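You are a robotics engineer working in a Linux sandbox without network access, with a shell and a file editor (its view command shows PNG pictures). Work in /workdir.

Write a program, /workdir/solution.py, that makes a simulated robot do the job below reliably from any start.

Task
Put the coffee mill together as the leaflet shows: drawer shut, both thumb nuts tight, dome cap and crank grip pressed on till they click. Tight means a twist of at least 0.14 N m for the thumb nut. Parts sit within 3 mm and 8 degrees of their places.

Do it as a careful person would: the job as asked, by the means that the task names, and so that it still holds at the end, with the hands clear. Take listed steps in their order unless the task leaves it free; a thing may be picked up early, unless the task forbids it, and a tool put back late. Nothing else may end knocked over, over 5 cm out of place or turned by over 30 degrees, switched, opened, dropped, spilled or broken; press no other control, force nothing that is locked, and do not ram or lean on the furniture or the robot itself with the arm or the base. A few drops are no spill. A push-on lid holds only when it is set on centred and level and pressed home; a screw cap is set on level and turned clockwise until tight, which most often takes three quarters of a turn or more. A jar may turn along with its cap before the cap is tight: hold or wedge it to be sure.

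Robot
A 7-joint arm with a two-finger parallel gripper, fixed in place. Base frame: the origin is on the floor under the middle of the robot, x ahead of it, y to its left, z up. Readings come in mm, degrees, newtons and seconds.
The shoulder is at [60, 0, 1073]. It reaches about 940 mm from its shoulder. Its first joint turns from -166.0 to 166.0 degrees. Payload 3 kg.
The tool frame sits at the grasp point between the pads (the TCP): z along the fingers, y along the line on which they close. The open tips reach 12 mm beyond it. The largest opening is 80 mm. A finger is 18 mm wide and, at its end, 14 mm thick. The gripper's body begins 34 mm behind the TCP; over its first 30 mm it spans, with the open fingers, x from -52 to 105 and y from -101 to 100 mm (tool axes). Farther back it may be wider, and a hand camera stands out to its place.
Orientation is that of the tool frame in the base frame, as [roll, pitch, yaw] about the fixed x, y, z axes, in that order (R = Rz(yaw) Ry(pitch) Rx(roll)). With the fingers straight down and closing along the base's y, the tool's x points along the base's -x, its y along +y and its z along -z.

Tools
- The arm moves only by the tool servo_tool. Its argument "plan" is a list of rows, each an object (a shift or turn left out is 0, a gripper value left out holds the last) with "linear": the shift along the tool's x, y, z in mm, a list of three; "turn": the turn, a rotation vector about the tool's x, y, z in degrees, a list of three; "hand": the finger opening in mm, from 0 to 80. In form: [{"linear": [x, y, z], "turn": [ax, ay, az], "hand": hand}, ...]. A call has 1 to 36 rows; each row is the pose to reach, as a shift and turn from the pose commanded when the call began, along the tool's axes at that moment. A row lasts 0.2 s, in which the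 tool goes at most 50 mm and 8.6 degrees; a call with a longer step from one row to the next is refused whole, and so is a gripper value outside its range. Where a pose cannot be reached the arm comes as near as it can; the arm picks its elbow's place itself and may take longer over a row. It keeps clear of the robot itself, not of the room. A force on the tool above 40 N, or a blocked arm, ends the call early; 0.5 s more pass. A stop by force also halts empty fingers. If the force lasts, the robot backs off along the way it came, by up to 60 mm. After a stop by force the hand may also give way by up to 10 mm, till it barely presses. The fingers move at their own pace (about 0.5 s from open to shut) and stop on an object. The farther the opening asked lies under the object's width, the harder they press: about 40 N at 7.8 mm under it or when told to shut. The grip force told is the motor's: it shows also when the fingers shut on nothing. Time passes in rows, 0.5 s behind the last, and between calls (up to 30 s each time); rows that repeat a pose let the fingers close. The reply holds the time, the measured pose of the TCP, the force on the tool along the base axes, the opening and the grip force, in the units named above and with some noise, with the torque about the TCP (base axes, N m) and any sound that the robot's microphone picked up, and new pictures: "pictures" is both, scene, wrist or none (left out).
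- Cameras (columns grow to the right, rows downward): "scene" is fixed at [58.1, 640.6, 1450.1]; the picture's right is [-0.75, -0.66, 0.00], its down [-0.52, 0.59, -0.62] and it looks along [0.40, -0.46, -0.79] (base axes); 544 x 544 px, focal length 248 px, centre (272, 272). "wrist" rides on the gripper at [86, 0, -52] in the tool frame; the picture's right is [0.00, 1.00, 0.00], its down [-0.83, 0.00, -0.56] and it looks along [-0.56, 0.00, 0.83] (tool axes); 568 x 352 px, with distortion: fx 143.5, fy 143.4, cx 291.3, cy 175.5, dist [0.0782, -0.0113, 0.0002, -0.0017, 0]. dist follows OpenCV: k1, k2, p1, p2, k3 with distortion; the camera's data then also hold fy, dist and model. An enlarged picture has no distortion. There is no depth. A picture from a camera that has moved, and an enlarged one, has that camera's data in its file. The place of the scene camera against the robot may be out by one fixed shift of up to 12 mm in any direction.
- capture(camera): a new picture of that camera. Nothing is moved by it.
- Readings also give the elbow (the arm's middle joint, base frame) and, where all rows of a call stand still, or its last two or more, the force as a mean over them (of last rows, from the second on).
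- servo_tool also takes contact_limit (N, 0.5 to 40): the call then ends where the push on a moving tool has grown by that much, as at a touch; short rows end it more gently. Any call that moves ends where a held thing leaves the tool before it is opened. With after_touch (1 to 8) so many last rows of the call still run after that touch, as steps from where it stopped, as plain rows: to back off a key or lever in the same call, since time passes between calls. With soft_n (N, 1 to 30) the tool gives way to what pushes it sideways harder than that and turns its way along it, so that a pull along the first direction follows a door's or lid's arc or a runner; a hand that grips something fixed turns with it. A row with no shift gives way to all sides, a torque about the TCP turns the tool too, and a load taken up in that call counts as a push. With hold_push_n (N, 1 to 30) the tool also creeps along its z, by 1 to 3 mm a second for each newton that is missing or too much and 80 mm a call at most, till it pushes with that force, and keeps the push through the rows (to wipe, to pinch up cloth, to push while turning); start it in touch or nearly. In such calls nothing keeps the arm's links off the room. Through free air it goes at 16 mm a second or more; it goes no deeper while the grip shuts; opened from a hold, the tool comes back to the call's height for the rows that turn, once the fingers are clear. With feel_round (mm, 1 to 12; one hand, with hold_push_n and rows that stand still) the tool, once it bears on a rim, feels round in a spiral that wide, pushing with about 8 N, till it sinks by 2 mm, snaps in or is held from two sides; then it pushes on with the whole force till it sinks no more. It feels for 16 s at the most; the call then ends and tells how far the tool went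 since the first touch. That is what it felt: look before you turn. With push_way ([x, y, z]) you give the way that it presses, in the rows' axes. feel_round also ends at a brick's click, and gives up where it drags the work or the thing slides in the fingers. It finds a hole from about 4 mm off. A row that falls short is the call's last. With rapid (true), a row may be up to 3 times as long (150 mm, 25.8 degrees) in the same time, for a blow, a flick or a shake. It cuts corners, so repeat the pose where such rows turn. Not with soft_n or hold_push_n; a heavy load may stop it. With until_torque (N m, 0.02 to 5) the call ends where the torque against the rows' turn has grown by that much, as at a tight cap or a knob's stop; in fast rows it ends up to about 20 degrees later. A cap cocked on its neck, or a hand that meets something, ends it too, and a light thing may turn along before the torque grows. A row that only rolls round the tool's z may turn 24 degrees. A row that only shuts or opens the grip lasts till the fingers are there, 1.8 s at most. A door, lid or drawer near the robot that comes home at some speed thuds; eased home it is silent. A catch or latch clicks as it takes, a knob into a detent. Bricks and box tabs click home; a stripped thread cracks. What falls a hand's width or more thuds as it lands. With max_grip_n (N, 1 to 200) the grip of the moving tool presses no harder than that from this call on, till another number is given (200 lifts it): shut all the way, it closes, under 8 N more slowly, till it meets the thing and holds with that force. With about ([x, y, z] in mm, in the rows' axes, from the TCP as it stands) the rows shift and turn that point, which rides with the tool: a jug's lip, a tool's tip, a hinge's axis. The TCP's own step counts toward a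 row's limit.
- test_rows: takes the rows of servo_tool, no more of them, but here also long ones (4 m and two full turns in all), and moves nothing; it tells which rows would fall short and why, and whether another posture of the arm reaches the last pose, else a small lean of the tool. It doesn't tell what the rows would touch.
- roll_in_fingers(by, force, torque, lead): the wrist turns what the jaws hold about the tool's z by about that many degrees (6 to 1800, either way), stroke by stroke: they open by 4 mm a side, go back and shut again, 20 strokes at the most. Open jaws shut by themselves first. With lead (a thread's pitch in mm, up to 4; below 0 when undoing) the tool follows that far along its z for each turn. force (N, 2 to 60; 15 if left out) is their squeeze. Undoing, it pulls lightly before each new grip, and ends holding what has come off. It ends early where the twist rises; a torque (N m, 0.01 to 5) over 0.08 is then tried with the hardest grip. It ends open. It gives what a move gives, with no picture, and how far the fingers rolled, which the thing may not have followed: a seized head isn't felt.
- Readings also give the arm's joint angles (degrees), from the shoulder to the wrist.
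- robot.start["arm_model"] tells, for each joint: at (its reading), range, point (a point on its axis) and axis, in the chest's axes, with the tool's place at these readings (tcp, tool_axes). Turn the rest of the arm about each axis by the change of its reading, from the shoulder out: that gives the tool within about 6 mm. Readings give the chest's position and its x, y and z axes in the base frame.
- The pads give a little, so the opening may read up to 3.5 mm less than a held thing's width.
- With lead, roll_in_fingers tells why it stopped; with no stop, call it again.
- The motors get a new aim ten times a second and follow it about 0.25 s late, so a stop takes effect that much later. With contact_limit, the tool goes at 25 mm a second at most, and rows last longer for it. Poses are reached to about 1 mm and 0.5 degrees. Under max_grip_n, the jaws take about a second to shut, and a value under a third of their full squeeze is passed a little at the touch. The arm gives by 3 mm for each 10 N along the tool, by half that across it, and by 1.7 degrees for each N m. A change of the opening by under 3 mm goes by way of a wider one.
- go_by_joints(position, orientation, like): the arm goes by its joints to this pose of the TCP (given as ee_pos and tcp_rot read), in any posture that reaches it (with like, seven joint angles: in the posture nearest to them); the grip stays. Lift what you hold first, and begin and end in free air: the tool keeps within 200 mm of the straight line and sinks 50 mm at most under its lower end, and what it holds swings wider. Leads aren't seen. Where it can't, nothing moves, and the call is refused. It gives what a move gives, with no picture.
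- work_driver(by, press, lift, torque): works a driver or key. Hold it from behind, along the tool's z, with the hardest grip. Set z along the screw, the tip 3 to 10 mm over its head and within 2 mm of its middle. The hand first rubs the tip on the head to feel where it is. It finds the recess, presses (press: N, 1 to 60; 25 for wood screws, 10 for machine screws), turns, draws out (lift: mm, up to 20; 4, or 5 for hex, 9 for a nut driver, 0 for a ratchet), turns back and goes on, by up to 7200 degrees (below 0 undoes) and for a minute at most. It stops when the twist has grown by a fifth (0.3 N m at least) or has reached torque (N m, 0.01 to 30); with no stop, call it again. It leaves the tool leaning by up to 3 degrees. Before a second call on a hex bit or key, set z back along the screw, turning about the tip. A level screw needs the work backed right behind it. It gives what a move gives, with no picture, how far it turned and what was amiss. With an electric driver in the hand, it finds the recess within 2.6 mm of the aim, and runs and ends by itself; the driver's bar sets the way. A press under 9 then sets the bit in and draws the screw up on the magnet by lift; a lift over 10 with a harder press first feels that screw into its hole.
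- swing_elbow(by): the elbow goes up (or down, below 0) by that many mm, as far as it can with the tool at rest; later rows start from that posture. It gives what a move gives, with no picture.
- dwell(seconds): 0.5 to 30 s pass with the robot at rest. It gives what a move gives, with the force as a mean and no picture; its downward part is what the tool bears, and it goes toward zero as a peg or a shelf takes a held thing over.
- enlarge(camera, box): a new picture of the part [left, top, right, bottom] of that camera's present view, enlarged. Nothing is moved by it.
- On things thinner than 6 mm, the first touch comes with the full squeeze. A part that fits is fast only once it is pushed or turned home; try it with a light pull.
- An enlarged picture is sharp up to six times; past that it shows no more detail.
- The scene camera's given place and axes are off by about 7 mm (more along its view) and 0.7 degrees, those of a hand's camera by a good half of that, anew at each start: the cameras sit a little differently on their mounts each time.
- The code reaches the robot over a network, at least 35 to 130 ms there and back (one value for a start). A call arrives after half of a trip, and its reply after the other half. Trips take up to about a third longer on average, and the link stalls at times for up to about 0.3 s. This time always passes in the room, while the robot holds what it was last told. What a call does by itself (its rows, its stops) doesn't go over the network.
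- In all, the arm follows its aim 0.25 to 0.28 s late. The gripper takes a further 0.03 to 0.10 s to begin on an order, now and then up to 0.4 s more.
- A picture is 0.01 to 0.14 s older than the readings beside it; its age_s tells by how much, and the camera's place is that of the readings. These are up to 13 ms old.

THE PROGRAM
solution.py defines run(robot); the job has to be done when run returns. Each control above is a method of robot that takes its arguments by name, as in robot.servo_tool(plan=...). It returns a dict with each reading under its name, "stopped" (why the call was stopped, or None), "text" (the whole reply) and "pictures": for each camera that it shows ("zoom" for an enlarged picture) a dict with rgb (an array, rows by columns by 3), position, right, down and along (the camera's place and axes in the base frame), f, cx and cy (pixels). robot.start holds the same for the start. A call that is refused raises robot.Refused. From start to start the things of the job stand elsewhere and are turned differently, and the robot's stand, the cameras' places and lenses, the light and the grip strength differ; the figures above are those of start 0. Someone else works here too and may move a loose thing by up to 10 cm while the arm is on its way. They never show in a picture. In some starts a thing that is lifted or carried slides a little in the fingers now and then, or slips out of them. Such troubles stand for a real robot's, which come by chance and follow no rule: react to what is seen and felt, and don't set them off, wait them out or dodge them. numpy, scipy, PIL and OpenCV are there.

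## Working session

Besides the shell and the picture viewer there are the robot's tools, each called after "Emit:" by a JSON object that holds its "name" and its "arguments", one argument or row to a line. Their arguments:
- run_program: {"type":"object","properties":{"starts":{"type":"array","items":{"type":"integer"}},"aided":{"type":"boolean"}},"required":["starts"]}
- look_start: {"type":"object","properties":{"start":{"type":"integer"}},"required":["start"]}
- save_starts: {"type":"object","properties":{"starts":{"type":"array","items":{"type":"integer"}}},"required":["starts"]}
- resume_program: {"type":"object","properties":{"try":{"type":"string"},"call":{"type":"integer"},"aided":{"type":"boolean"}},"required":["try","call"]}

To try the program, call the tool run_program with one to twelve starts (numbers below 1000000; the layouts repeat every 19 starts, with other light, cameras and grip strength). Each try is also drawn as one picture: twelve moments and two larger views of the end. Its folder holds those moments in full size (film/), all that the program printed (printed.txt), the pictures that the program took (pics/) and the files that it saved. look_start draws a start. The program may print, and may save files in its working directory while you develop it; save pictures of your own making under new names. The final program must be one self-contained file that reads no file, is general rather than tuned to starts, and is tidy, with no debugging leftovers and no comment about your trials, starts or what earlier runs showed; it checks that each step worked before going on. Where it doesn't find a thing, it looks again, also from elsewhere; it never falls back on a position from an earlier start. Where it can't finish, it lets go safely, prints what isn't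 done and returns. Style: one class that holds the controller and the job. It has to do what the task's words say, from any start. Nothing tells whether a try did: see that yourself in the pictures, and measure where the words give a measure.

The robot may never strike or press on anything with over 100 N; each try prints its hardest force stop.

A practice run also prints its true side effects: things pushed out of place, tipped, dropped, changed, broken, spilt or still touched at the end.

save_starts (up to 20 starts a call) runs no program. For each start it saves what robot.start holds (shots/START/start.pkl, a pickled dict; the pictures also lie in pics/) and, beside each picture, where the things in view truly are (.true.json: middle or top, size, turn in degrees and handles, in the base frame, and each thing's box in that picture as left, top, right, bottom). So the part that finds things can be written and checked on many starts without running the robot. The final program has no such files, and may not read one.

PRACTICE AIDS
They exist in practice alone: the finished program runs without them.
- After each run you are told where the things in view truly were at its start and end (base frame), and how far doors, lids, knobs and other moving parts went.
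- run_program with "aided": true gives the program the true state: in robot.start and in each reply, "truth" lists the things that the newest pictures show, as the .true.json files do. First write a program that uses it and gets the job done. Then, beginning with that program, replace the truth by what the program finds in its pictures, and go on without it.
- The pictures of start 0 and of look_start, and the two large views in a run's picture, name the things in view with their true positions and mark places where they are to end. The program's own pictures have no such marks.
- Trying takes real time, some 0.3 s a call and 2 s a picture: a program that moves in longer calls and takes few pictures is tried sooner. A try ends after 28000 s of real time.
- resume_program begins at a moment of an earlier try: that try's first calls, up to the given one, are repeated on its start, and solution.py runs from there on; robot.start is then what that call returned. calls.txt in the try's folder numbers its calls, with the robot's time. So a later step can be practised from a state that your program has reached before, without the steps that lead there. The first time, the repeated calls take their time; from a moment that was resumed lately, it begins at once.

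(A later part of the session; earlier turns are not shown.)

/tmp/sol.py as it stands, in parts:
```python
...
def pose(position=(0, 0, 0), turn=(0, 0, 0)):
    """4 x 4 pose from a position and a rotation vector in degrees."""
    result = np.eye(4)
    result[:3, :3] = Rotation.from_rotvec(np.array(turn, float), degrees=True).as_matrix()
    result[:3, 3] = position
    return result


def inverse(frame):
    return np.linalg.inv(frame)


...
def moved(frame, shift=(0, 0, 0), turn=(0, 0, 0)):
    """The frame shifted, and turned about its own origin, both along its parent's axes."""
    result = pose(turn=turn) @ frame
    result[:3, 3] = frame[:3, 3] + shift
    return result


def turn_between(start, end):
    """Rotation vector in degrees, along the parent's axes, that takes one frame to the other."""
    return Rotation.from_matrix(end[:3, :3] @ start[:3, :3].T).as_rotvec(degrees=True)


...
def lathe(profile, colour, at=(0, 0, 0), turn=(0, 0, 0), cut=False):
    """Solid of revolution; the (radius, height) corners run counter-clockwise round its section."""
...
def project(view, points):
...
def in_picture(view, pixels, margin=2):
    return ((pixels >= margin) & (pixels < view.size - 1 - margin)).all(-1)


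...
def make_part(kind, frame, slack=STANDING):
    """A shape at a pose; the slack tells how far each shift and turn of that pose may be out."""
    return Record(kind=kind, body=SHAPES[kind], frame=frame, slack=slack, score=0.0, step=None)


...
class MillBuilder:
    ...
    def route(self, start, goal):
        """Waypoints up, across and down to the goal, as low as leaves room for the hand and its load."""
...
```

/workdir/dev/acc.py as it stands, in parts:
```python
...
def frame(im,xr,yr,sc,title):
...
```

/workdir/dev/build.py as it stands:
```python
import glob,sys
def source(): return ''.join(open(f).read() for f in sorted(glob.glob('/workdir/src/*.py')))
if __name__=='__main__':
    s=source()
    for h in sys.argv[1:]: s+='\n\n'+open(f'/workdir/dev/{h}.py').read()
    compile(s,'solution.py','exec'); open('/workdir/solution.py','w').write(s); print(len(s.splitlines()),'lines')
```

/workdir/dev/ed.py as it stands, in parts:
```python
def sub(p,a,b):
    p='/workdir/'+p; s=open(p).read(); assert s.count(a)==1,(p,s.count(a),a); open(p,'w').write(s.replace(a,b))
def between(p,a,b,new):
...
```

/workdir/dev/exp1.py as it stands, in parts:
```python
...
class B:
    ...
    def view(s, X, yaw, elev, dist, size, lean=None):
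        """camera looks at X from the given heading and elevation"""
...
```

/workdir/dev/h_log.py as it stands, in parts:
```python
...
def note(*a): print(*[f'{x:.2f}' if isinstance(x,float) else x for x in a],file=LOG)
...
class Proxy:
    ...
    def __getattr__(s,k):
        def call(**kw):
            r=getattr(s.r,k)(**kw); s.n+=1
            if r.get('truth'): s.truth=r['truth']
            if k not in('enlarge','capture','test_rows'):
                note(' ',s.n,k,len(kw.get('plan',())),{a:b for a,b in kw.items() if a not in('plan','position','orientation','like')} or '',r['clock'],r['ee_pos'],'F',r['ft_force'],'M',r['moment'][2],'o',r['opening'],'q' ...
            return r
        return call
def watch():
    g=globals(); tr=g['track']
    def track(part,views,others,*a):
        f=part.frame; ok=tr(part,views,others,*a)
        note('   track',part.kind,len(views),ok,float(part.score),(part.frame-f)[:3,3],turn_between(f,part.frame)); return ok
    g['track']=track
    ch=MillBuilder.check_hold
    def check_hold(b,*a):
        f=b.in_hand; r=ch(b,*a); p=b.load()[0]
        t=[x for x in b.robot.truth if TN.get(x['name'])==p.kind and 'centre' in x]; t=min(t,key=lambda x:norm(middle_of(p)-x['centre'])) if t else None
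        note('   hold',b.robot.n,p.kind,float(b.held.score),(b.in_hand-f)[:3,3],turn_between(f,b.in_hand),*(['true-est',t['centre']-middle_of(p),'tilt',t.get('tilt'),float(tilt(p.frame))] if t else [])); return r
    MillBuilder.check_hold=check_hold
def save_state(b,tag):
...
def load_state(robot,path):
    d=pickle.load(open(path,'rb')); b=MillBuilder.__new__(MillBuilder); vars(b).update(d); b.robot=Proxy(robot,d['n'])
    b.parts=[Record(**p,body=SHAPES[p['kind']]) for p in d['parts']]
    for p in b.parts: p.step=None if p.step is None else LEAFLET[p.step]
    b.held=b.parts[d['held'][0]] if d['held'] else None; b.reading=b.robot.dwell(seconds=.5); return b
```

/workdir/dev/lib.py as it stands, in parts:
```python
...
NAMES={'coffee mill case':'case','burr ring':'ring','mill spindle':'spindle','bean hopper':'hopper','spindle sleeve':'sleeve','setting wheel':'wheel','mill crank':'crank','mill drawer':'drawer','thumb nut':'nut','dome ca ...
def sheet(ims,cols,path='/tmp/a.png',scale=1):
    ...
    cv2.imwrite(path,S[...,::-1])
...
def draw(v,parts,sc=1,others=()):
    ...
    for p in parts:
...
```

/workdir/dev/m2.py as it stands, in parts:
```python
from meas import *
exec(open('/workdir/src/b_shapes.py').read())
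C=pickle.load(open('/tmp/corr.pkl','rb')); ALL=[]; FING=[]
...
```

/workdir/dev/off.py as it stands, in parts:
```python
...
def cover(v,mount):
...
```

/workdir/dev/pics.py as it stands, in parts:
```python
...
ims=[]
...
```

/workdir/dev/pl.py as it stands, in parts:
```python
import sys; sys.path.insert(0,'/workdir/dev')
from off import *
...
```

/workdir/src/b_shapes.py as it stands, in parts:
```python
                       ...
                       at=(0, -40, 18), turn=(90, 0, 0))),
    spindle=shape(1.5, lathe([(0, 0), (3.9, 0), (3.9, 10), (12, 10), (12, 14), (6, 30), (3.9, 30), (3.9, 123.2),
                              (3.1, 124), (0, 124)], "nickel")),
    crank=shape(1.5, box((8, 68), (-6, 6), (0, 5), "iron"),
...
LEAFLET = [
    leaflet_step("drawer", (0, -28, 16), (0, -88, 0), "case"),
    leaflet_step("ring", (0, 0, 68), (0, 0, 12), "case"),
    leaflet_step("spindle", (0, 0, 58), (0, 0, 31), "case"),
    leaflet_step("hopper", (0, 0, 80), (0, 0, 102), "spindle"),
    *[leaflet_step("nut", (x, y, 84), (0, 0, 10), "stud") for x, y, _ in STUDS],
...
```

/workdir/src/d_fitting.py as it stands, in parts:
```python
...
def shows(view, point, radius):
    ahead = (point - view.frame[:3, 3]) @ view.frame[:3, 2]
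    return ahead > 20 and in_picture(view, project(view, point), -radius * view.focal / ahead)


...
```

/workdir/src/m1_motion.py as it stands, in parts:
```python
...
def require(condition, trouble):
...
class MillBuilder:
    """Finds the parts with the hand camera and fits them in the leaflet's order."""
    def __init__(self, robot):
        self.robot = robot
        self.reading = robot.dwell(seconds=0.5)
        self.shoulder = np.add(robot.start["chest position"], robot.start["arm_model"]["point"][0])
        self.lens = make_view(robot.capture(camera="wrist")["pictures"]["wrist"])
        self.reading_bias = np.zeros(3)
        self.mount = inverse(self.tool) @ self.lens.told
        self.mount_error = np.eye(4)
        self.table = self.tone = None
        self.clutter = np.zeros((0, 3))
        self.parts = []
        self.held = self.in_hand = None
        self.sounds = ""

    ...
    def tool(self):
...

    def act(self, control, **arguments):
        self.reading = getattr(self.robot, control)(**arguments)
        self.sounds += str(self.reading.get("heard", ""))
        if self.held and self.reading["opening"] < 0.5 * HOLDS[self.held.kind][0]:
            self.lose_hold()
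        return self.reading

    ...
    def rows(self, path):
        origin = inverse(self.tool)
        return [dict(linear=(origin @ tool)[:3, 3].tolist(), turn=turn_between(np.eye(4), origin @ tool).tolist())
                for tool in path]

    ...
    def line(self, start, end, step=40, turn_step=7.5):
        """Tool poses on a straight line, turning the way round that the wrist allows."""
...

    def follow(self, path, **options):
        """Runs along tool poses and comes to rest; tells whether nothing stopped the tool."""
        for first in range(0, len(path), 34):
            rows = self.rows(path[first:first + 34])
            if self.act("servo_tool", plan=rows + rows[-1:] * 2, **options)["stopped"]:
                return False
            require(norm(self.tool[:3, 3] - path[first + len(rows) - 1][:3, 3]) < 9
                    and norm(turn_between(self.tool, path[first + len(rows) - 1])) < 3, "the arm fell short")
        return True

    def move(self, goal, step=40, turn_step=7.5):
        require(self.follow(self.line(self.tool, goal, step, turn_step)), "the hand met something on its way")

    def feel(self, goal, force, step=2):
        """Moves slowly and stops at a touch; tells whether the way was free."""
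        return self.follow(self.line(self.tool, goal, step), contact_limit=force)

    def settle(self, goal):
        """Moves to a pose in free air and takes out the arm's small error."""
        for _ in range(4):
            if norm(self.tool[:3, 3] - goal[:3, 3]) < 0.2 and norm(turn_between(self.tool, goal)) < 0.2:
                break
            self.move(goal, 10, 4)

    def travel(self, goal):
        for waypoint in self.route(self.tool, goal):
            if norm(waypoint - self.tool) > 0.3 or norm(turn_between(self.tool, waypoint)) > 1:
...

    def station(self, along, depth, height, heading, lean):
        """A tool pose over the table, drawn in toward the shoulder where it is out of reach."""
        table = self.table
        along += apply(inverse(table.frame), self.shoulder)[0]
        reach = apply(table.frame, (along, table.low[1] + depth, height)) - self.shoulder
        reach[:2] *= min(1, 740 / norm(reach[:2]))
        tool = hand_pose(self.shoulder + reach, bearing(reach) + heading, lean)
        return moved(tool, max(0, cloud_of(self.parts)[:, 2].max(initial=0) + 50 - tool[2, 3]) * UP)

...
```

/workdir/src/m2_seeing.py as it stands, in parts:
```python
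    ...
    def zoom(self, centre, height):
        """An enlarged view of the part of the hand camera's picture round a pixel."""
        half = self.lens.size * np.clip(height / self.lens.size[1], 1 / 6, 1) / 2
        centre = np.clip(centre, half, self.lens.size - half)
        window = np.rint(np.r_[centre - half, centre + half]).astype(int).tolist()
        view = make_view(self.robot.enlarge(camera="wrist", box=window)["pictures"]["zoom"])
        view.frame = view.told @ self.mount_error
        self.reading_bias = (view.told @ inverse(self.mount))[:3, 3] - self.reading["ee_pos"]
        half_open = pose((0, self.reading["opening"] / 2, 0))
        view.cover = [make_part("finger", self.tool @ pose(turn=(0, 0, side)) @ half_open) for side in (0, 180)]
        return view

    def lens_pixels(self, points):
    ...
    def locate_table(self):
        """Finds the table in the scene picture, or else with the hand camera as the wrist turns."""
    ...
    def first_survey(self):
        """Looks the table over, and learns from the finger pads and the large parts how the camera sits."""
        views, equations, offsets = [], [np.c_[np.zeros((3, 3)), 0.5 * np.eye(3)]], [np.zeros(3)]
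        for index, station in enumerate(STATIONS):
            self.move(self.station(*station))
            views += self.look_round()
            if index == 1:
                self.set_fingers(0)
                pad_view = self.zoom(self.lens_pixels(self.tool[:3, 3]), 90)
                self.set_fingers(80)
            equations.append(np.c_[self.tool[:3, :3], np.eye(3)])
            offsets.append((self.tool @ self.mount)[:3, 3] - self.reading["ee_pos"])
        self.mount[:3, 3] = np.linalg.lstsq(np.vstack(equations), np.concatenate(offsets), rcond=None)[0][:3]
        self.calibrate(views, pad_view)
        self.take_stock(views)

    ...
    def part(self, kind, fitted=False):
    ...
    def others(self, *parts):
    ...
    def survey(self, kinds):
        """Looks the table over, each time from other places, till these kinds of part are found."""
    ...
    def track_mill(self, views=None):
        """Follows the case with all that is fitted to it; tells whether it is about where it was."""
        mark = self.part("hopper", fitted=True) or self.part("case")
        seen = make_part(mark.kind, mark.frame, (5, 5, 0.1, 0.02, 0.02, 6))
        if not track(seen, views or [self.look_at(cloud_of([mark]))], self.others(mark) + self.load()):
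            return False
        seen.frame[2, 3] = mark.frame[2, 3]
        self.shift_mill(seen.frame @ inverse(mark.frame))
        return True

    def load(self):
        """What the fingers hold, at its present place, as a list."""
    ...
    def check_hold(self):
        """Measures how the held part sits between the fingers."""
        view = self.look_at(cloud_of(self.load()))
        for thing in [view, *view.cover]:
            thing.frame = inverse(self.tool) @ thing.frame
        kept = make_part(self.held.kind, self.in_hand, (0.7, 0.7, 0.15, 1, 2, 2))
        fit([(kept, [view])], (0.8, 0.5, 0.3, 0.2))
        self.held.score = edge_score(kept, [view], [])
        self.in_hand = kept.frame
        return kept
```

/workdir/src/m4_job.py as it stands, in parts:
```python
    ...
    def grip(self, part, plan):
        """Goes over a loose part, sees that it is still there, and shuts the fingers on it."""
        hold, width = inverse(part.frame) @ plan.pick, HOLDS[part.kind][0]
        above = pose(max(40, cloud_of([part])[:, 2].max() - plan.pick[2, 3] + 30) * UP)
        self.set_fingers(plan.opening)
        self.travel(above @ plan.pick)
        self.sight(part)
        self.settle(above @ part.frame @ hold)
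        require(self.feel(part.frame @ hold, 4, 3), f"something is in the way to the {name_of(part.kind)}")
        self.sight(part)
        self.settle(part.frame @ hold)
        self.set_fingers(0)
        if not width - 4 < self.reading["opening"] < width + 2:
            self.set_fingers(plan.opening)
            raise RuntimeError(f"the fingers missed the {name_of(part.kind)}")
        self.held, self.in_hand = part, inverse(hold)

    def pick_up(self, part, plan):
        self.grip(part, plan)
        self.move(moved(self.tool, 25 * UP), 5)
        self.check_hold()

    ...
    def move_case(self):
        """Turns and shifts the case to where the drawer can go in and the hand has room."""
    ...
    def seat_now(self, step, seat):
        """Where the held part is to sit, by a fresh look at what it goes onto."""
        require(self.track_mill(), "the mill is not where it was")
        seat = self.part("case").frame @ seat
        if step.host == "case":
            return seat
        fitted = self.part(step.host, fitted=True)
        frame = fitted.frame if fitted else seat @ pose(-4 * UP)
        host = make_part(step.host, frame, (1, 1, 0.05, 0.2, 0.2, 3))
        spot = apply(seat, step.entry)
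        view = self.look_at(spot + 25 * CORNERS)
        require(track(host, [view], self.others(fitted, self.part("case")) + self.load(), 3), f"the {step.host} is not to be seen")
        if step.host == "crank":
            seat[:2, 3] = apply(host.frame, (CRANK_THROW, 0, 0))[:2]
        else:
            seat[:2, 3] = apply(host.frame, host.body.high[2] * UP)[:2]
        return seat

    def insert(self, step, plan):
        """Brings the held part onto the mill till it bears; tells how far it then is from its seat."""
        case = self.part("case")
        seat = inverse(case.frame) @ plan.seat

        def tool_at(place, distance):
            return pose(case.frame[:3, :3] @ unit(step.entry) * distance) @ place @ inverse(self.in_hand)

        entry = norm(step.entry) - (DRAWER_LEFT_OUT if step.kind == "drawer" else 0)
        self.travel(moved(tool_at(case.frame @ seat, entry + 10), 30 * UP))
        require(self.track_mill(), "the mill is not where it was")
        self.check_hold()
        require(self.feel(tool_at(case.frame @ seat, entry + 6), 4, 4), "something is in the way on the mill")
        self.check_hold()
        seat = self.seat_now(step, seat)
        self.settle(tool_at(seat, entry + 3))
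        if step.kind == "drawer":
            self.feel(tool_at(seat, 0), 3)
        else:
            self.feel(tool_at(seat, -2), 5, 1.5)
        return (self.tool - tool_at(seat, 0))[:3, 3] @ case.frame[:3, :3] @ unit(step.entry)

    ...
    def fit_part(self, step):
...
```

View /tmp/a.png

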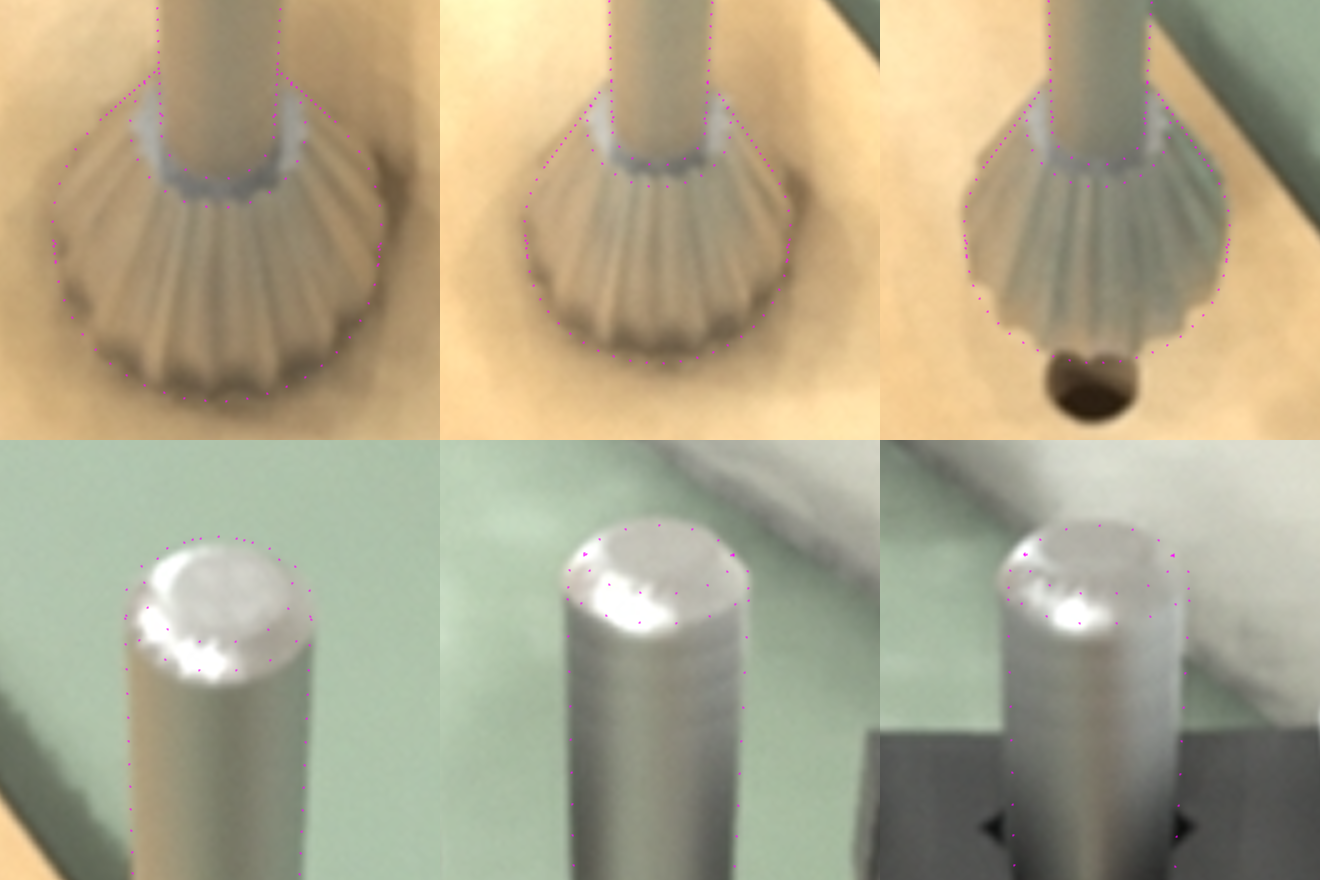

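```bash
cd /workdir && grep -h "stopped in row" runs/009_start2/printed.txt | head -2 | cut -c1-300
python3 - <<'E'
import sys; sys.path.insert(0,'/workdir/dev')
from ed import *
sub('src/b_shapes.py','''lathe([(0, 0), (3.9, 0), (3.9, 10), (12, 10), (12, 14), (6, 30), (3.9, 30), (3.9, 123.2),
                              (3.1, 124), (0, 124)], "nickel")),''','''lathe([(0, 0), (4, 0), (4, 10), (11.6, 10), (11.6, 14), (5.6, 30), (4, 30), (4, 122.8),
                              (2.8, 124), (0, 124)], "nickel")),''')
sub('src/d_fitting.py','''    return ahead > 20 and in_picture(view, project(view, point), -radius * view.focal / ahead)''',
'''    if ahead < radius + 20:
        return norm(point - view.frame[:3, 3]) < radius + 100
    return in_picture(view, project(view, point), -radius * view.focal / ahead)''')
sub('src/m1_motion.py','''        self.mount_error = np.eye(4)
''','''        self.mount_error = np.eye(4)
        self.aim = self.tool
''')
sub('src/m1_motion.py','''    def act(self, control, **arguments):
        self.reading = getattr(self.robot, control)(**arguments)
''','''    def act(self, control, goal=None, **arguments):
        """Calls a control and keeps track of the commanded pose, round which the measured one scatters."""
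        self.reading = getattr(self.robot, control)(**arguments)
        self.aim = self.tool
        if goal is not None and not self.reading["stopped"]:
            self.aim = moved(self.tool, 0.7 * np.clip((goal - self.tool)[:3, 3], -0.9, 0.9),
                             0.7 * np.clip(turn_between(self.tool, goal), -0.15, 0.15))
''')
sub('src/m1_motion.py',"origin = inverse(self.tool)","origin = inverse(self.aim)")
between('src/m1_motion.py','    def follow','    def station','''    def follow(self, path, **options):
        """Runs along tool poses and comes to rest; tells whether nothing stopped the tool."""
        for first in range(0, len(path), 35):
            piece = path[first:first + 35]
            if self.act("servo_tool", piece[-1], plan=self.rows(piece + piece[-1:]), **options)["stopped"]:
                return False
            require(norm((self.tool - piece[-1])[:3, 3]) < 12 and norm(turn_between(self.tool, piece[-1])) < 3,
                    "the arm fell short")
        return True

    def move(self, goal, step=40):
        require(self.follow(self.line(self.aim, goal, step)), "the hand met something on its way")

    def feel(self, goal, force, step=2):
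        """Moves slowly and stops at a touch; tells whether the way was free."""
        return self.follow(self.line(self.aim, goal, step), contact_limit=force)

    def travel(self, goal):
        for waypoint in self.route(self.aim, goal):
            if norm(waypoint - self.aim) > 2 or norm(turn_between(self.aim, waypoint)) > 1:
                self.move(waypoint, 30 if self.held else 40)

    def set_fingers(self, opening):
        self.act("servo_tool", self.aim, plan=[dict(hand=float(min(opening, 80)))] * 3)

''')
sub('src/m2_seeing.py','''        self.reading_bias = (view.told @ inverse(self.mount))[:3, 3] - self.reading["ee_pos"]
''','''        drift = (view.told @ inverse(self.mount) - self.tool)[:3, 3]
        self.reading_bias, self.aim = self.reading_bias + drift, moved(self.aim, drift)
''')
sub('src/m2_seeing.py',"(0.7, 0.7, 0.15, 1, 2, 2))","(0.1, 0.5, 0.05, 0.5, 0.05, 1))")
sub('src/m2_seeing.py','''side in (0, 180)]
''','''side in (0, 180)]
        view.cover += self.load()
''')
sub('src/m2_seeing.py',"self.others(mark) + self.load()","self.others(mark)")
sub('src/m2_seeing.py','''        for thing in [view, *view.cover]:''','''        view.cover.pop()
        for thing in [view, *view.cover]:''')
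sub('src/m2_seeing.py','''            self.set_fingers(80)
            for station in np.add''','''            if not self.held:
                self.set_fingers(80)
            for station in np.add''')
sub('src/m4_job.py',"self.settle(above @ part.frame @ hold)","self.move(above @ part.frame @ hold)")
sub('src/m4_job.py',"        self.settle(part.frame @ hold)\n","        self.move(part.frame @ hold)\n")
sub('src/m4_job.py',"self.held, self.in_hand = part, inverse(hold)","miss = (inverse(self.tool) @ part.frame @ hold)[:3, 3]\n        self.held, self.in_hand = part, pose(miss * (1, 0, 1)) @ inverse(hold)")
sub('src/m4_job.py',"self.settle(tool_at(seat, entry + 3))","self.move(tool_at(seat, entry + 3))")
sub('src/m4_job.py'," + self.load(), 3)",", 3)")
s=open('/workdir/src/m4_job.py').read().replace('moved(self.tool,','moved(self.aim,'); open('/workdir/src/m4_job.py','w').write(s)
sub('dev/h_log.py',"b.reading=b.robot.dwell(seconds=.5); return b","b.reading=b.robot.dwell(seconds=.5); b.aim=d.get('aim',b.tool); return b")
sub('dev/h_log.py',"str(r['stopped'] or '')[:150]","str(r['stopped'] or '').replace('the force on the tool changed by as much as was asked','TOUCH').replace('stopped in ','')[:200]")
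sub('dev/h_log.py',"        f=part.frame; ok=tr(part,views,others,*a)\n","        f=part.frame; ok=tr(part,views,others,*a)\n        if len(views)==1: keep('track',views[0],kind=part.kind,before=f,after=part.frame,slack=part.slack,others=[(o.kind,o.frame) for o in others],score=part.score)\n")
sub('dev/h_log.py',"def watch():","""LAST=Record(n=0,truth=[],view=None)
def keep(tag,v,**k):
    v=dict(vars(v)); v.pop('tones'); v['rgb']=cv2.imencode('.png',v['rgb'])[1]; v['cover']=[(o.kind,o.frame) for o in v['cover']]
    pickle.dump(dict(tag=tag,n=LAST.n,view=v,truth=LAST.truth,**k),open('looks.pkl','ab'))
def watch():
    zm=MillBuilder.zoom
    def zoom(b,*a): LAST.view=zm(b,*a); return LAST.view
    MillBuilder.zoom=zoom""")
sub('dev/h_log.py',"            if r.get('truth'): s.truth=r['truth']","            if r.get('truth'): s.truth=r['truth']\n            LAST.n,LAST.truth=s.n,s.truth")
sub('dev/h_log.py',"note('   track',part.kind","note('   track',LAST.n,part.kind")
sub('dev/h_log.py',"p=b.load()[0]\n","p=b.load()[0]; keep('hold',LAST.view,kind=p.kind,before=f,after=b.in_hand,tool=b.tool)\n")
E
cat > dev/h_a.py <<'E'
def run(robot):
    watch(); b=MillBuilder(Proxy(robot))
    def stop(step): save_state(b,'nut on'); raise KeyError('stop')
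    MillBuilder.tighten=lambda s,step: stop(step)
    try:
        b.locate_table(); b.first_survey(); save_state(b,'survey'); b.move_case()
        for step in LEAFLET:
            save_state(b,step.kind)
            try: b.fit_part(step)
            except RuntimeError as e:
                print(e); assert not b.held; b.survey([step.kind]); b.fit_part(step)
    except Exception as e: note(traceback.format_exc()); print(repr(e))
E
python3 dev/build.py h_log h_a
```

```text
stopped stopped in row 6: the force on the tool passed its limit at 40 N (the readings are from after the stop); the commanded pose is now the measured one
stopped stopped in row 1: the force on the tool changed by as much as was asked; the commanded pose now lies on the row's line, as far along as the tool got
1473 lines
```

Emit:
{"name": "run_program", "arguments": {
  "starts": [2,9],
  "aided": true
}}

```text
start 2: the program ran to its end; ended at 277 s after 238 calls; force stops 0; side effects: cm spindle is still touched; picture: runs/015_start2/film.png
truly, at the start (base frame, mm): coffee mill case middle [616.0, 277.0, 787.0], turned -45.0 degrees; burr ring middle [336.0, 501.0, 750.0], turned 106.0 degrees; mill spindle middle [529.0, 399.0, 807.0], turned -47.0 degrees; bean hopper middle [669.0, 9.0, 769.0], turned -2.0 degrees; spindle sleeve middle [377.0, 318.0, 746.0], turned -50.0 degrees; setting wheel middle [312.0, 412.0, 744.0], turned -175.0 degrees; mill crank middle [477.0, 218.0, 750.0], turned 134.0 degrees; mill drawer middle [288.0, 301.0, 758.0], turned -160.0 degrees; thumb nut middle [538.0, 79.0, 749.0], turned 131.0 degrees; thumb nut middle [505.0, 134.0, 749.0], turned -139.0 degrees; dome cap middle [380.0, 238.0, 748.0], turned 36.0 degrees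; crank grip middle [404.0, 162.0, 759.0], turned 102.0 degrees; parts block middle [469.0, 419.0, 747.0], turned -47.0 degrees
truly, at the end (base frame, mm): coffee mill case middle [656.0, 197.0, 787.0], turned -105.0 degrees; burr ring middle [656.0, 197.0, 818.0], turned 61.0 degrees; mill spindle middle [657.0, 197.0, 861.0], turned -61.0 degrees; bean hopper middle [669.0, 9.0, 769.0], turned -2.0 degrees; setting wheel middle [312.0, 412.0, 744.0], turned -175.0 degrees; mill crank middle [477.0, 218.0, 750.0], turned 134.0 degrees; mill drawer middle [623.0, 207.0, 774.0], turned -105.0 degrees; thumb nut middle [538.0, 79.0, 749.0], turned 131.0 degrees; thumb nut middle [505.0, 134.0, 749.0], turned -139.0 degrees; crank grip middle [404.0, 162.0, 759.0], turned 102.0 degrees; leaflet middle [817.0, 296.0, 888.0], turned -44.0 degrees
truly, parts that move: light switch rocker turns from -7 (shut) to 7 (open) degrees: 7 at the start, 7 to 7 on the way, 7 at the end
something is in the way to the hopper
RuntimeError('something is in the way to the hopper')

start 9: the program ran to its end; ended at 288 s after 206 calls; force stops 0; side effects: cm spindle is still touched; cm nut0 is still touched; picture: runs/015_start9/film.png
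truly, at the start (base frame, mm): coffee mill case middle [516.0, 429.0, 787.0], turned -61.0 degrees; burr ring middle [264.0, 534.0, 750.0], turned 137.0 degrees; mill spindle middle [482.0, 606.0, 807.0], turned -35.0 degrees; bean hopper middle [644.0, 290.0, 769.0], turned 81.0 degrees; spindle sleeve middle [186.0, 497.0, 746.0], turned 96.0 degrees; setting wheel middle [264.0, 666.0, 744.0], turned 135.0 degrees; mill crank middle [444.0, 290.0, 750.0], turned 49.0 degrees; mill drawer middle [306.0, 407.0, 758.0], turned -123.0 degrees; thumb nut middle [558.0, 209.0, 749.0], turned -50.0 degrees; thumb nut middle [411.0, 340.0, 749.0], turned 173.0 degrees; dome cap middle [321.0, 592.0, 748.0], turned 82.0 degrees; crank grip middle [347.0, 525.0, 759.0], turned -66.0 degrees
truly, at the end (base frame, mm): coffee mill case middle [515.0, 428.0, 787.0], turned -80.0 degrees; burr ring middle [516.0, 428.0, 818.0], turned 118.0 degrees; mill spindle middle [513.0, 430.0, 862.0], turned -42.0 degrees; bean hopper middle [512.0, 430.0, 863.0], turned 97.0 degrees; spindle sleeve middle [186.0, 497.0, 746.0], turned 96.0 degrees; setting wheel middle [264.0, 666.0, 744.0], turned 135.0 degrees; mill crank middle [444.0, 290.0, 750.0], turned 49.0 degrees; mill drawer middle [455.0, 418.0, 774.0], turned -80.0 degrees; thumb nut middle [555.0, 396.0, 847.0], turned -28.0 degrees; thumb nut middle [411.0, 340.0, 749.0], turned 173.0 degrees; dome cap middle [321.0, 592.0, 748.0], turned 82.0 degrees; crank grip middle [347.0, 525.0, 759.0], turned -66.0 degrees; leaflet middle [758.0, 482.0, 888.0], turned -45.0 degrees; parts block middle [420.0, 613.0, 747.0], turned -35.0 degrees
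KeyError('stop')
```

```bash
cd /workdir && for s in 2 9; do sed -n '/STATE.*survey/,$p' runs/015_start$s/log.txt | grep -E "^[a-zA-Z]|row |HEARD|hold|False|stud|track.*spindle 1" | cut -c1-230; echo; done
```

```text
STATE 67 survey
  79 servo_tool 8 {'contact_limit': 8} 90.30 [645.7, 159.1, 822.6] F [-0.7, 0.2, -7.1] M 0.03 o 40.50 q 35 33 -20 114 19 36 18 row 8: TOUCH; the commanded pose now lies on the row's line, as far along as the tool got 
STATE 82 drawer
   hold 94 drawer 0.57 [ 0.06  0.06 -0.03] [-0.02  0.01  0.2 ] true-est [-0.39  0.48  0.68] tilt 0 0.42
   hold 98 drawer 0.56 [ 0.01  0.   -0.03] [0.05 0.01 0.08] true-est [-0.7  -0.2  -0.13] tilt 0 0.16
   hold 100 drawer 0.56 [-0.03  0.01 -0.03] [0.05 0.   0.03] true-est [-0.91 -0.35 -0.36] tilt 1 0.42
  103 servo_tool 36 {'contact_limit': 3} 126.50 [568.6, 221.6, 790.6] F [0.4, 0.1, 0.3] M 0.00 o 56.10 q 22 29 2 128 -14 19 -129 row 32: TOUCH; the commanded pose now lies on the row's line, as far along as the tool got 
short drawer 10.08
   track 110 drawer 1 False 0.00 [0. 0. 0.] [0. 0. 0.]
inspect drawer False 0.00 [-0.  0.  0.] [0. 0. 0.]
STATE 110 ring
   hold 122 ring 0.77 [ 0.15 -0.07  0.03] [-0.06 -0.02  0.  ] true-est [-0.51  0.46  0.23] tilt 0 0.27
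   hold 126 ring 0.76 [0.08 0.05 0.01] [-0.02 -0.01  0.  ] true-est [-0.9  -0.43  0.53] tilt 0 0.04
   hold 128 ring 0.80 [ 0.03  0.01 -0.01] [-0.02 -0.01  0.01] true-est [-0.75  0.42 -0.  ] tilt 0 0.04
short ring -0.15
inspect ring True 0.78 [-0.67  0.3   0.32] [0.34 0.02 0.01]
STATE 135 spindle
   track 140 spindle 1 True 0.54 [ 0.4  -0.12 -0.01] [ 0.   -0.    0.01]
   track 143 spindle 1 True 0.63 [0.41 0.23 0.03] [-0.   -0.   -0.01]
   hold 147 spindle 0.53 [ 0.01 -0.33 -0.  ] [0.15 0.   0.01] true-est [-1.81 -0.33  0.1 ] tilt 0 0.33
   hold 151 spindle 0.53 [0.01 0.   0.  ] [-0.04  0.    0.  ] true-est [-2.04  0.53 -0.03] tilt 0 0.15
   hold 153 spindle 0.50 [0.01 0.15 0.  ] [-0.05  0.   -0.  ] true-est [-2.23  0.42  0.09] tilt 0 0.11
  156 servo_tool 26 {'contact_limit': 5} 203.90 [655.8, 197.5, 906.2] F [0.7, -0.6, 0.5] M 0.02 o 7.40 q 35 26 -18 110 11 45 10 row 26: TOUCH; the commanded pose now lies on the row's line, as far along as the tool got 
short spindle 1.76
   track 160 spindle 1 True 0.56 [ 0.5  -0.36  0.77] [-0.04 -0.03  0.  ]
inspect spindle True 0.56 [-0.56 -0.25  0.76] [-0.04 -0.03  0.  ]
STATE 160 hopper
  166 servo_tool 15 {'contact_limit': 4} 218.30 [675.4, 11.5, 803.0] F [1.0, 0.1, 0.4] M 0.00 o 72.70 q 23 50 -17 87 -18 73 -39 row 14: the arm was blocked (forearm on something outside); the commanded pose is now the measured one
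  238 servo_tool 15 {'contact_limit': 4} 277.40 [675.8, 11.6, 802.7] F [0.7, 0.7, 1.0] M 0.02 o 72.50 q 24 50 -18 87 -18 73 -40 row 14: the arm was blocked (forearm on something outside); the commanded pose is now the measured one
Traceback (most recent call last):
RuntimeError: something is in the way to the hopper
During handling of the above exception, another exception occurred:
Traceback (most recent call last):
RuntimeError: something is in the way to the hopper

STATE 63 survey
STATE 78 drawer
   hold 90 drawer 0.58 [-0.09  0.37  0.02] [-0.   -0.01  0.41] true-est [ 1.39 -0.71 -1.2 ] tilt 0 0.04
   hold 94 drawer 0.58 [ 0.02 -0.18  0.01] [ 0.28 -0.    0.2 ] true-est [ 1.7   0.13 -0.66] tilt 1 0.45
   hold 96 drawer 0.60 [ 0.04 -0.03  0.  ] [ 0.07  0.   -0.03] true-est [ 1.93  0.34 -0.17] tilt 0 0.35
  99 servo_tool 36 {'contact_limit': 3} 128.10 [399.0, 408.6, 792.3] F [0.4, -0.8, 0.8] M 0.00 o 56.40 q 24 29 23 130 -41 23 -108 row 18: TOUCH; the commanded pose now lies on the row's line, as far along as the tool got 
short drawer 35.74
   track 106 drawer 1 False 0.21 [0. 0. 0.] [0. 0. 0.]
inspect drawer False 0.21 [ 0. -0.  0.] [0. 0. 0.]
STATE 106 ring
   hold 118 ring 0.80 [ 0.   -0.09 -0.  ] [ 0.08 -0.02 -0.01] true-est [ 0.43 -0.7  -1.6 ] tilt 0 0.29
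   hold 122 ring 0.83 [ 0.01 -0.01 -0.  ] [ 0.04 -0.02 -0.01] true-est [ 0.71 -0.7  -1.02] tilt 1 0.29
   hold 124 ring 0.84 [ 0.01 -0.   -0.01] [ 0.02 -0.02 -0.01] true-est [ 0.69 -0.09 -1.02] tilt 0 0.29
  127 servo_tool 13 {'contact_limit': 5} 170.70 [515.7, 428.7, 833.1] F [-0.4, -1.0, 1.2] M 0.02 o 36.80 q 15 37 30 109 -27 41 -125 row 13: TOUCH; the commanded pose now lies on the row's line, as far along as the tool got 
short ring 0.32
inspect ring True 0.87 [ 0.21 -0.75  0.08] [-0.01  0.25  0.01]
STATE 131 spindle
   track 136 spindle 1 True 0.56 [ 0.53 -0.1  -0.01] [ 0. -0. -0.]
   track 139 spindle 1 True 0.55 [ 0.13 -0.07 -0.12] [ 0. -0.  0.]
   hold 143 spindle 0.57 [-0.02  0.45 -0.01] [-0.23  0.   -0.  ] true-est [ 0.41 -0.01 -0.86] tilt 0 0.20
   hold 147 spindle 0.51 [-0.02 -0.23 -0.  ] [ 0.09 -0.    0.  ] true-est [ 0.3  -0.15 -0.61] tilt 1 0.30
   hold 149 spindle 0.58 [ 0.   -0.08 -0.01] [ 0.05  0.   -0.  ] true-est [ 0.56  0.14 -0.77] tilt 0 0.11
  152 servo_tool 26 {'contact_limit': 5} 208.10 [515.4, 428.9, 908.2] F [-1.3, 0.7, 1.0] M -0.02 o 7.70 q 40 25 4 110 -2 46 29 row 25: TOUCH; the commanded pose now lies on the row's line, as far along as the tool got 
short spindle 1.78
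   track 156 spindle 1 True 0.58 [1.09 0.46 1.58] [ 0.2  -0.49 -0.  ]
inspect spindle True 0.58 [-0.35 -1.13  1.58] [ 0.2  -0.49 -0.  ]
STATE 156 hopper
   hold 167 hopper 0.76 [-0.11  0.08 -0.07] [ 0.05  0.02 -0.18] true-est [-0.24  0.07 -0.54] tilt 0 0.08
   hold 172 hopper 0.73 [-0.06  0.04 -0.04] [ 0.07  0.02 -0.1 ] true-est [ 0.5  -0.17 -0.65] tilt 0 0.14
   hold 174 hopper 0.74 [ 0.02 -0.03 -0.02] [ 0.07  0.02 -0.08] true-est [ 0.12 -0.27 -0.63] tilt 0 0.29
   track 176 spindle 1 True 0.45 [-1.16  0.05  0.  ] [0.02 0.08 0.01]
  179 servo_tool 36 {'contact_limit': 5} 253.40 [515.3, 428.7, 881.9] F [0.6, 0.1, -2.3] M -0.04 o 55.90 q 30 46 6 79 23 88 36 row 29: TOUCH; the commanded pose now lies on the row's line, as far along as the tool got 
short hopper 13.87
inspect hopper True 0.40 [-0.14  0.1   9.02] [-1.39  0.7  -0.02]
STATE 183 nut
   hold 195 nut 0.62 [-0.1   0.04 -0.04] [0. 0. 0.] true-est [ 0.37 -0.64 -0.72] tilt 0 0.00
   hold 200 nut 0.69 [-0.08  0.02 -0.03] [-0.02 -0.    0.  ] true-est [ 1.1  -0.63 -0.24] tilt 0 0.24
   hold 202 nut 0.65 [-0.05 -0.04 -0.02] [ 0.04 -0.    0.  ] true-est [ 1.48 -0.65 -0.81] tilt 0 0.24
   track 204 stud 1 True 0.33 [-1.8   0.73  0.  ] [-0.  0.  0.]
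  206 servo_tool 12 {'contact_limit': 5} 288.20 [554.9, 396.0, 857.7] F [0.9, -0.6, 1.1] M -0.04 o 19.90 q 24 32 16 108 -12 42 -98 row 4: TOUCH; the commanded pose now lies on the row's line, as far along as the tool got 
short nut 13.80
STATE 206 nut on
Traceback (most recent call last):
KeyError: 'stop'
```

```bash
cd /workdir && grep -E "^  (9[5-9]|10[0-8]) |track (9|10)" runs/015_start2/log.txt | cut -c1-170;  grep -E "^  (9[5-9]|10[0-4]|17[3-9]) |track (9|10|17|18)" runs/015_start9/log.txt | cut -c1-170; cat >> dev/lib.py <<'E'

def looks(run):
    out={}
    with open(f'/workdir/runs/{run}/looks.pkl','rb') as f:
        while True:
            try: d=pickle.load(f)
            except EOFError: return out
            v=Record(**d['view']); v.rgb=cv2.imdecode(v.rgb,1); v.cover=[make_part(*c) for c in v.cover]; d['view']=v; d['others']=[make_part(*c) for c in d.get('others',[])]; out[d['n']]=Record(**d)
E
cat > /tmp/t.py <<'E'
import sys; sys.path.insert(0,'/workdir/dev')
from lib import *
L=looks('015_start9')
for n in (97,174,176): print(n,[(t['name'],t['centre'],t.get('yaw'),t.get('tilt'),t.get('foot_top_z')) for t in L[n].truth if NAMES.get(t['name']) in('case','hopper','spindle','drawer')])
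st=pickle.load(open('/workdir/shots/2/start.pkl','rb')); print(st['arm_model'])
sheet([draw(L[n].view,[make_part(L[n].kind,L[n].after)],1,L[n].others)[::-1,::-1] for n in (93,96,97,171,174,175,176,182,204)],3,scale=.8)
E
python3 /tmp/t.py
```

```text
   track 90 drawer 1 True 0.65 [ 0.22 -0.71  0.08] [ 0.    0.   -0.02]
  95 servo_tool 2  112.80 [277.5, 330.6, 821.3] F [0.3, -0.9, -0.7] M 0.00 o 56.10 q 57 8 0 154 -12 22 -42  
  96 servo_tool 10  115.50 [504.8, 238.5, 821.7] F [0.6, 0.0, 0.4] M -0.01 o 56.10 q 27 19 0 138 -13 19 -125  
   track 97 case 1 True 0.50 [ 0.22 -0.18  0.01] [0.   0.   0.22]
  99 servo_tool 9 {'contact_limit': 4} 118.20 [508.1, 236.6, 791.5] F [1.1, -0.4, -0.7] M 0.00 o 56.10 q 28 24 -1 137 -16 15 -123  
   track 101 case 1 True 0.59 [-0.14  0.29 -0.01] [-0.   -0.   -0.17]
  102 servo_tool 2  119.60 [511.9, 236.7, 791.7] F [0.0, 0.2, -0.9] M -0.02 o 56.10 q 27 24 0 136 -15 16 -124  
  103 servo_tool 36 {'contact_limit': 3} 126.50 [568.6, 221.6, 790.6] F [0.4, 0.1, 0.3] M 0.00 o 56.10 q 22 29 2 128 -14 19 -129 row 32: TOUCH; the commanded pose now lie
  104 servo_tool 3  127.90 [568.7, 221.6, 790.6] F [-0.6, 0.7, -0.5] M 0.02 o 64.20 q 21 29 2 128 -14 19 -130  
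  105 servo_tool 6  129.70 [546.4, 227.2, 790.8] F [0.6, -0.6, 0.3] M -0.03 o 64.20 q 23 27 1 131 -15 18 -128  
  106 servo_tool 3  131.10 [546.4, 227.2, 790.8] F [0.9, 0.2, 0.2] M 0.00 o 28.00 q 23 27 1 131 -15 18 -128  
  107 servo_tool 29 {'contact_limit': 3} 137.50 [573.4, 219.9, 791.6] F [0.1, -0.9, -0.4] M 0.03 o 28.00 q 20 29 2 127 -14 20 -130  
  108 servo_tool 7  139.50 [573.5, 220.2, 840.7] F [-0.2, 0.1, 0.1] M -0.01 o 28.00 q 19 22 4 128 -12 25 -132  
   track 109 case 1 True 0.69 [ 0.12 -0.49  0.03] [ 0.   -0.   -0.03]
   track 93 case 1 True 0.45 [-0.07 -0.01 -0.01] [-0.   -0.    0.09]
  95 servo_tool 9 {'contact_limit': 4} 122.30 [363.7, 402.7, 795.0] F [0.4, -0.1, -0.5] M 0.04 o 56.40 q 26 26 23 136 -42 20 -105  
   track 97 case 1 True 0.47 [-0.18 -0.06  0.  ] [ 0.    0.   -0.12]
  98 servo_tool 2  123.80 [366.2, 403.8, 793.5] F [0.9, 0.0, -0.3] M 0.00 o 56.40 q 26 26 23 135 -42 21 -105  
  99 servo_tool 36 {'contact_limit': 3} 128.10 [399.0, 408.6, 792.3] F [0.4, -0.8, 0.8] M 0.00 o 56.40 q 24 29 23 130 -41 23 -108 row 18: TOUCH; the commanded pose now li
  100 servo_tool 3  129.60 [398.9, 408.6, 791.5] F [0.3, 0.2, 0.9] M -0.02 o 64.30 q 24 29 23 130 -41 23 -108  
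  101 servo_tool 6  131.40 [377.0, 405.4, 792.4] F [-0.1, -0.3, 0.6] M 0.01 o 64.30 q 25 27 23 133 -42 22 -106  
  102 servo_tool 3  132.90 [377.1, 405.4, 792.3] F [0.3, 0.3, -0.5] M 0.02 o 28.10 q 25 27 23 133 -42 22 -106  
  103 servo_tool 29 {'contact_limit': 3} 139.40 [403.1, 409.1, 792.7] F [0.9, 0.3, -1.0] M 0.01 o 28.10 q 24 29 23 130 -41 23 -109  
  104 servo_tool 7  141.50 [404.1, 409.8, 841.7] F [-0.4, -0.4, 0.6] M 0.01 o 28.10 q 19 23 30 132 -34 28 -115  
   track 105 case 1 True 0.70 [ 0.13 -0.03  0.  ] [-0.    0.    0.06]
   track 106 drawer 1 False 0.21 [0. 0. 0.] [0. 0. 0.]
   track 171 case 1 True 0.63 [ 1.08 -0.2  -0.  ] [-0.    0.   -2.98]
  173 servo_tool 10 {'contact_limit': 4} 237.30 [516.0, 427.8, 975.7] F [-0.7, -0.2, -3.0] M 0.01 o 55.90 q 30 39 6 76 24 96 40  
   track 175 case 1 True 0.53 [0.07 0.29 0.  ] [0. 0. 0.]
   track 176 spindle 1 True 0.45 [-1.16  0.05  0.  ] [0.02 0.08 0.01]
  177 servo_tool 2  239.20 [515.8, 427.9, 973.0] F [0.9, 0.1, -2.5] M 0.00 o 55.90 q 30 39 6 77 24 95 40  
  178 servo_tool 36 {'contact_limit': 5} 247.00 [516.2, 426.4, 921.2] F [-0.7, 0.5, -2.7] M -0.01 o 55.90 q 30 42 6 80 23 90 38  
  179 servo_tool 36 {'contact_limit': 5} 253.40 [515.3, 428.7, 881.9] F [0.6, 0.1, -2.3] M -0.04 o 55.90 q 30 46 6 79 23 88 36 row 29: TOUCH; the commanded pose now lies 
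   track 182 case 1 True 0.30 [-2.24 -1.1   0.  ] [-0.  -0.   0.1]
   track 183 hopper 1 True 0.40 [-0.09 -0.15  9.02] [-1.39  0.7  -0.02]
   track 188 nut 1 True 0.76 [ 0.32 -0.15  0.01] [ 0.  0. -0.]
97 [('coffee mill case', [515.0, 428.0, 787.0], -80.0, 0, [740.0, 834.0]), ('mill spindle', [482.0, 606.0, 807.0], -35.0, 0, [745.0, 869.0]), ('bean hopper', [644.0, 290.0, 769.0], 81.0, 0, [740.0, 798.0]), ('mill drawer', [397.0, 409.0, 777.0], -80.0, 0, [758.0, 795.0])]
174 [('coffee mill case', [515.0, 428.0, 787.0], -80.0, 0, [740.0, 834.0]), ('mill spindle', [515.0, 428.0, 861.0], -41.0, 0, [799.0, 923.0]), ('bean hopper', [515.0, 428.0, 957.0], 97.0, 0, [927.0, 986.0]), ('mill drawer', [455.0, 418.0, 774.0], -80.0, 0, [756.0, 792.0])]
176 [('coffee mill case', [515.0, 428.0, 787.0], -80.0, 0, [740.0, 834.0]), ('mill spindle', [515.0, 428.0, 861.0], -41.0, 0, [799.0, 923.0]), ('bean hopper', [515.0, 428.0, 957.0], 97.0, 0, [927.0, 986.0]), ('mill drawer', [455.0, 418.0, 774.0], -80.0, 0, [756.0, 792.0])]
{'at': [35.7, -27.92, 0.27, 143.61, 0.13, 64.3, 35.87], 'range': [[-164.0, 164.0], [-99.0, 99.0], [-164.0, 164.0], [6.0, 174.0], [-164.0, 164.0], [-33.0, 179.0], [-209.0, 119.0]], 'point': [[60.0, 0.0, 0.0], [60.0, 0.0, 0.0], [-60.2, -86.3, 279.2], [-1.2, -43.5, 317.9], [308.1, 180.4, 225.7], [308.1, 180.4, 225.7], [379.4, 232.0, 118.7]], 'axis': [[0.0, 0.0, 1.0], [-0.5835, 0.8121, 0.0], [-0.3802, -0.2732, 0.8836], [-0.5868, 0.8097, -0.0022], [0.7302, 0.528, -0.4336], [-0.586, 0.8103, -0.0001], [0.0001, 0.0, -1.0]], 'slides': [False, False, False, False, False, False, False], 'tcp': [379.4, 232.0, 18.7], 'tool_axes': [[-1.0, 0.0, -0.0001], [0.0, 1.0, 0.0], [0.0001, 0.0, -1.0]]}
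```

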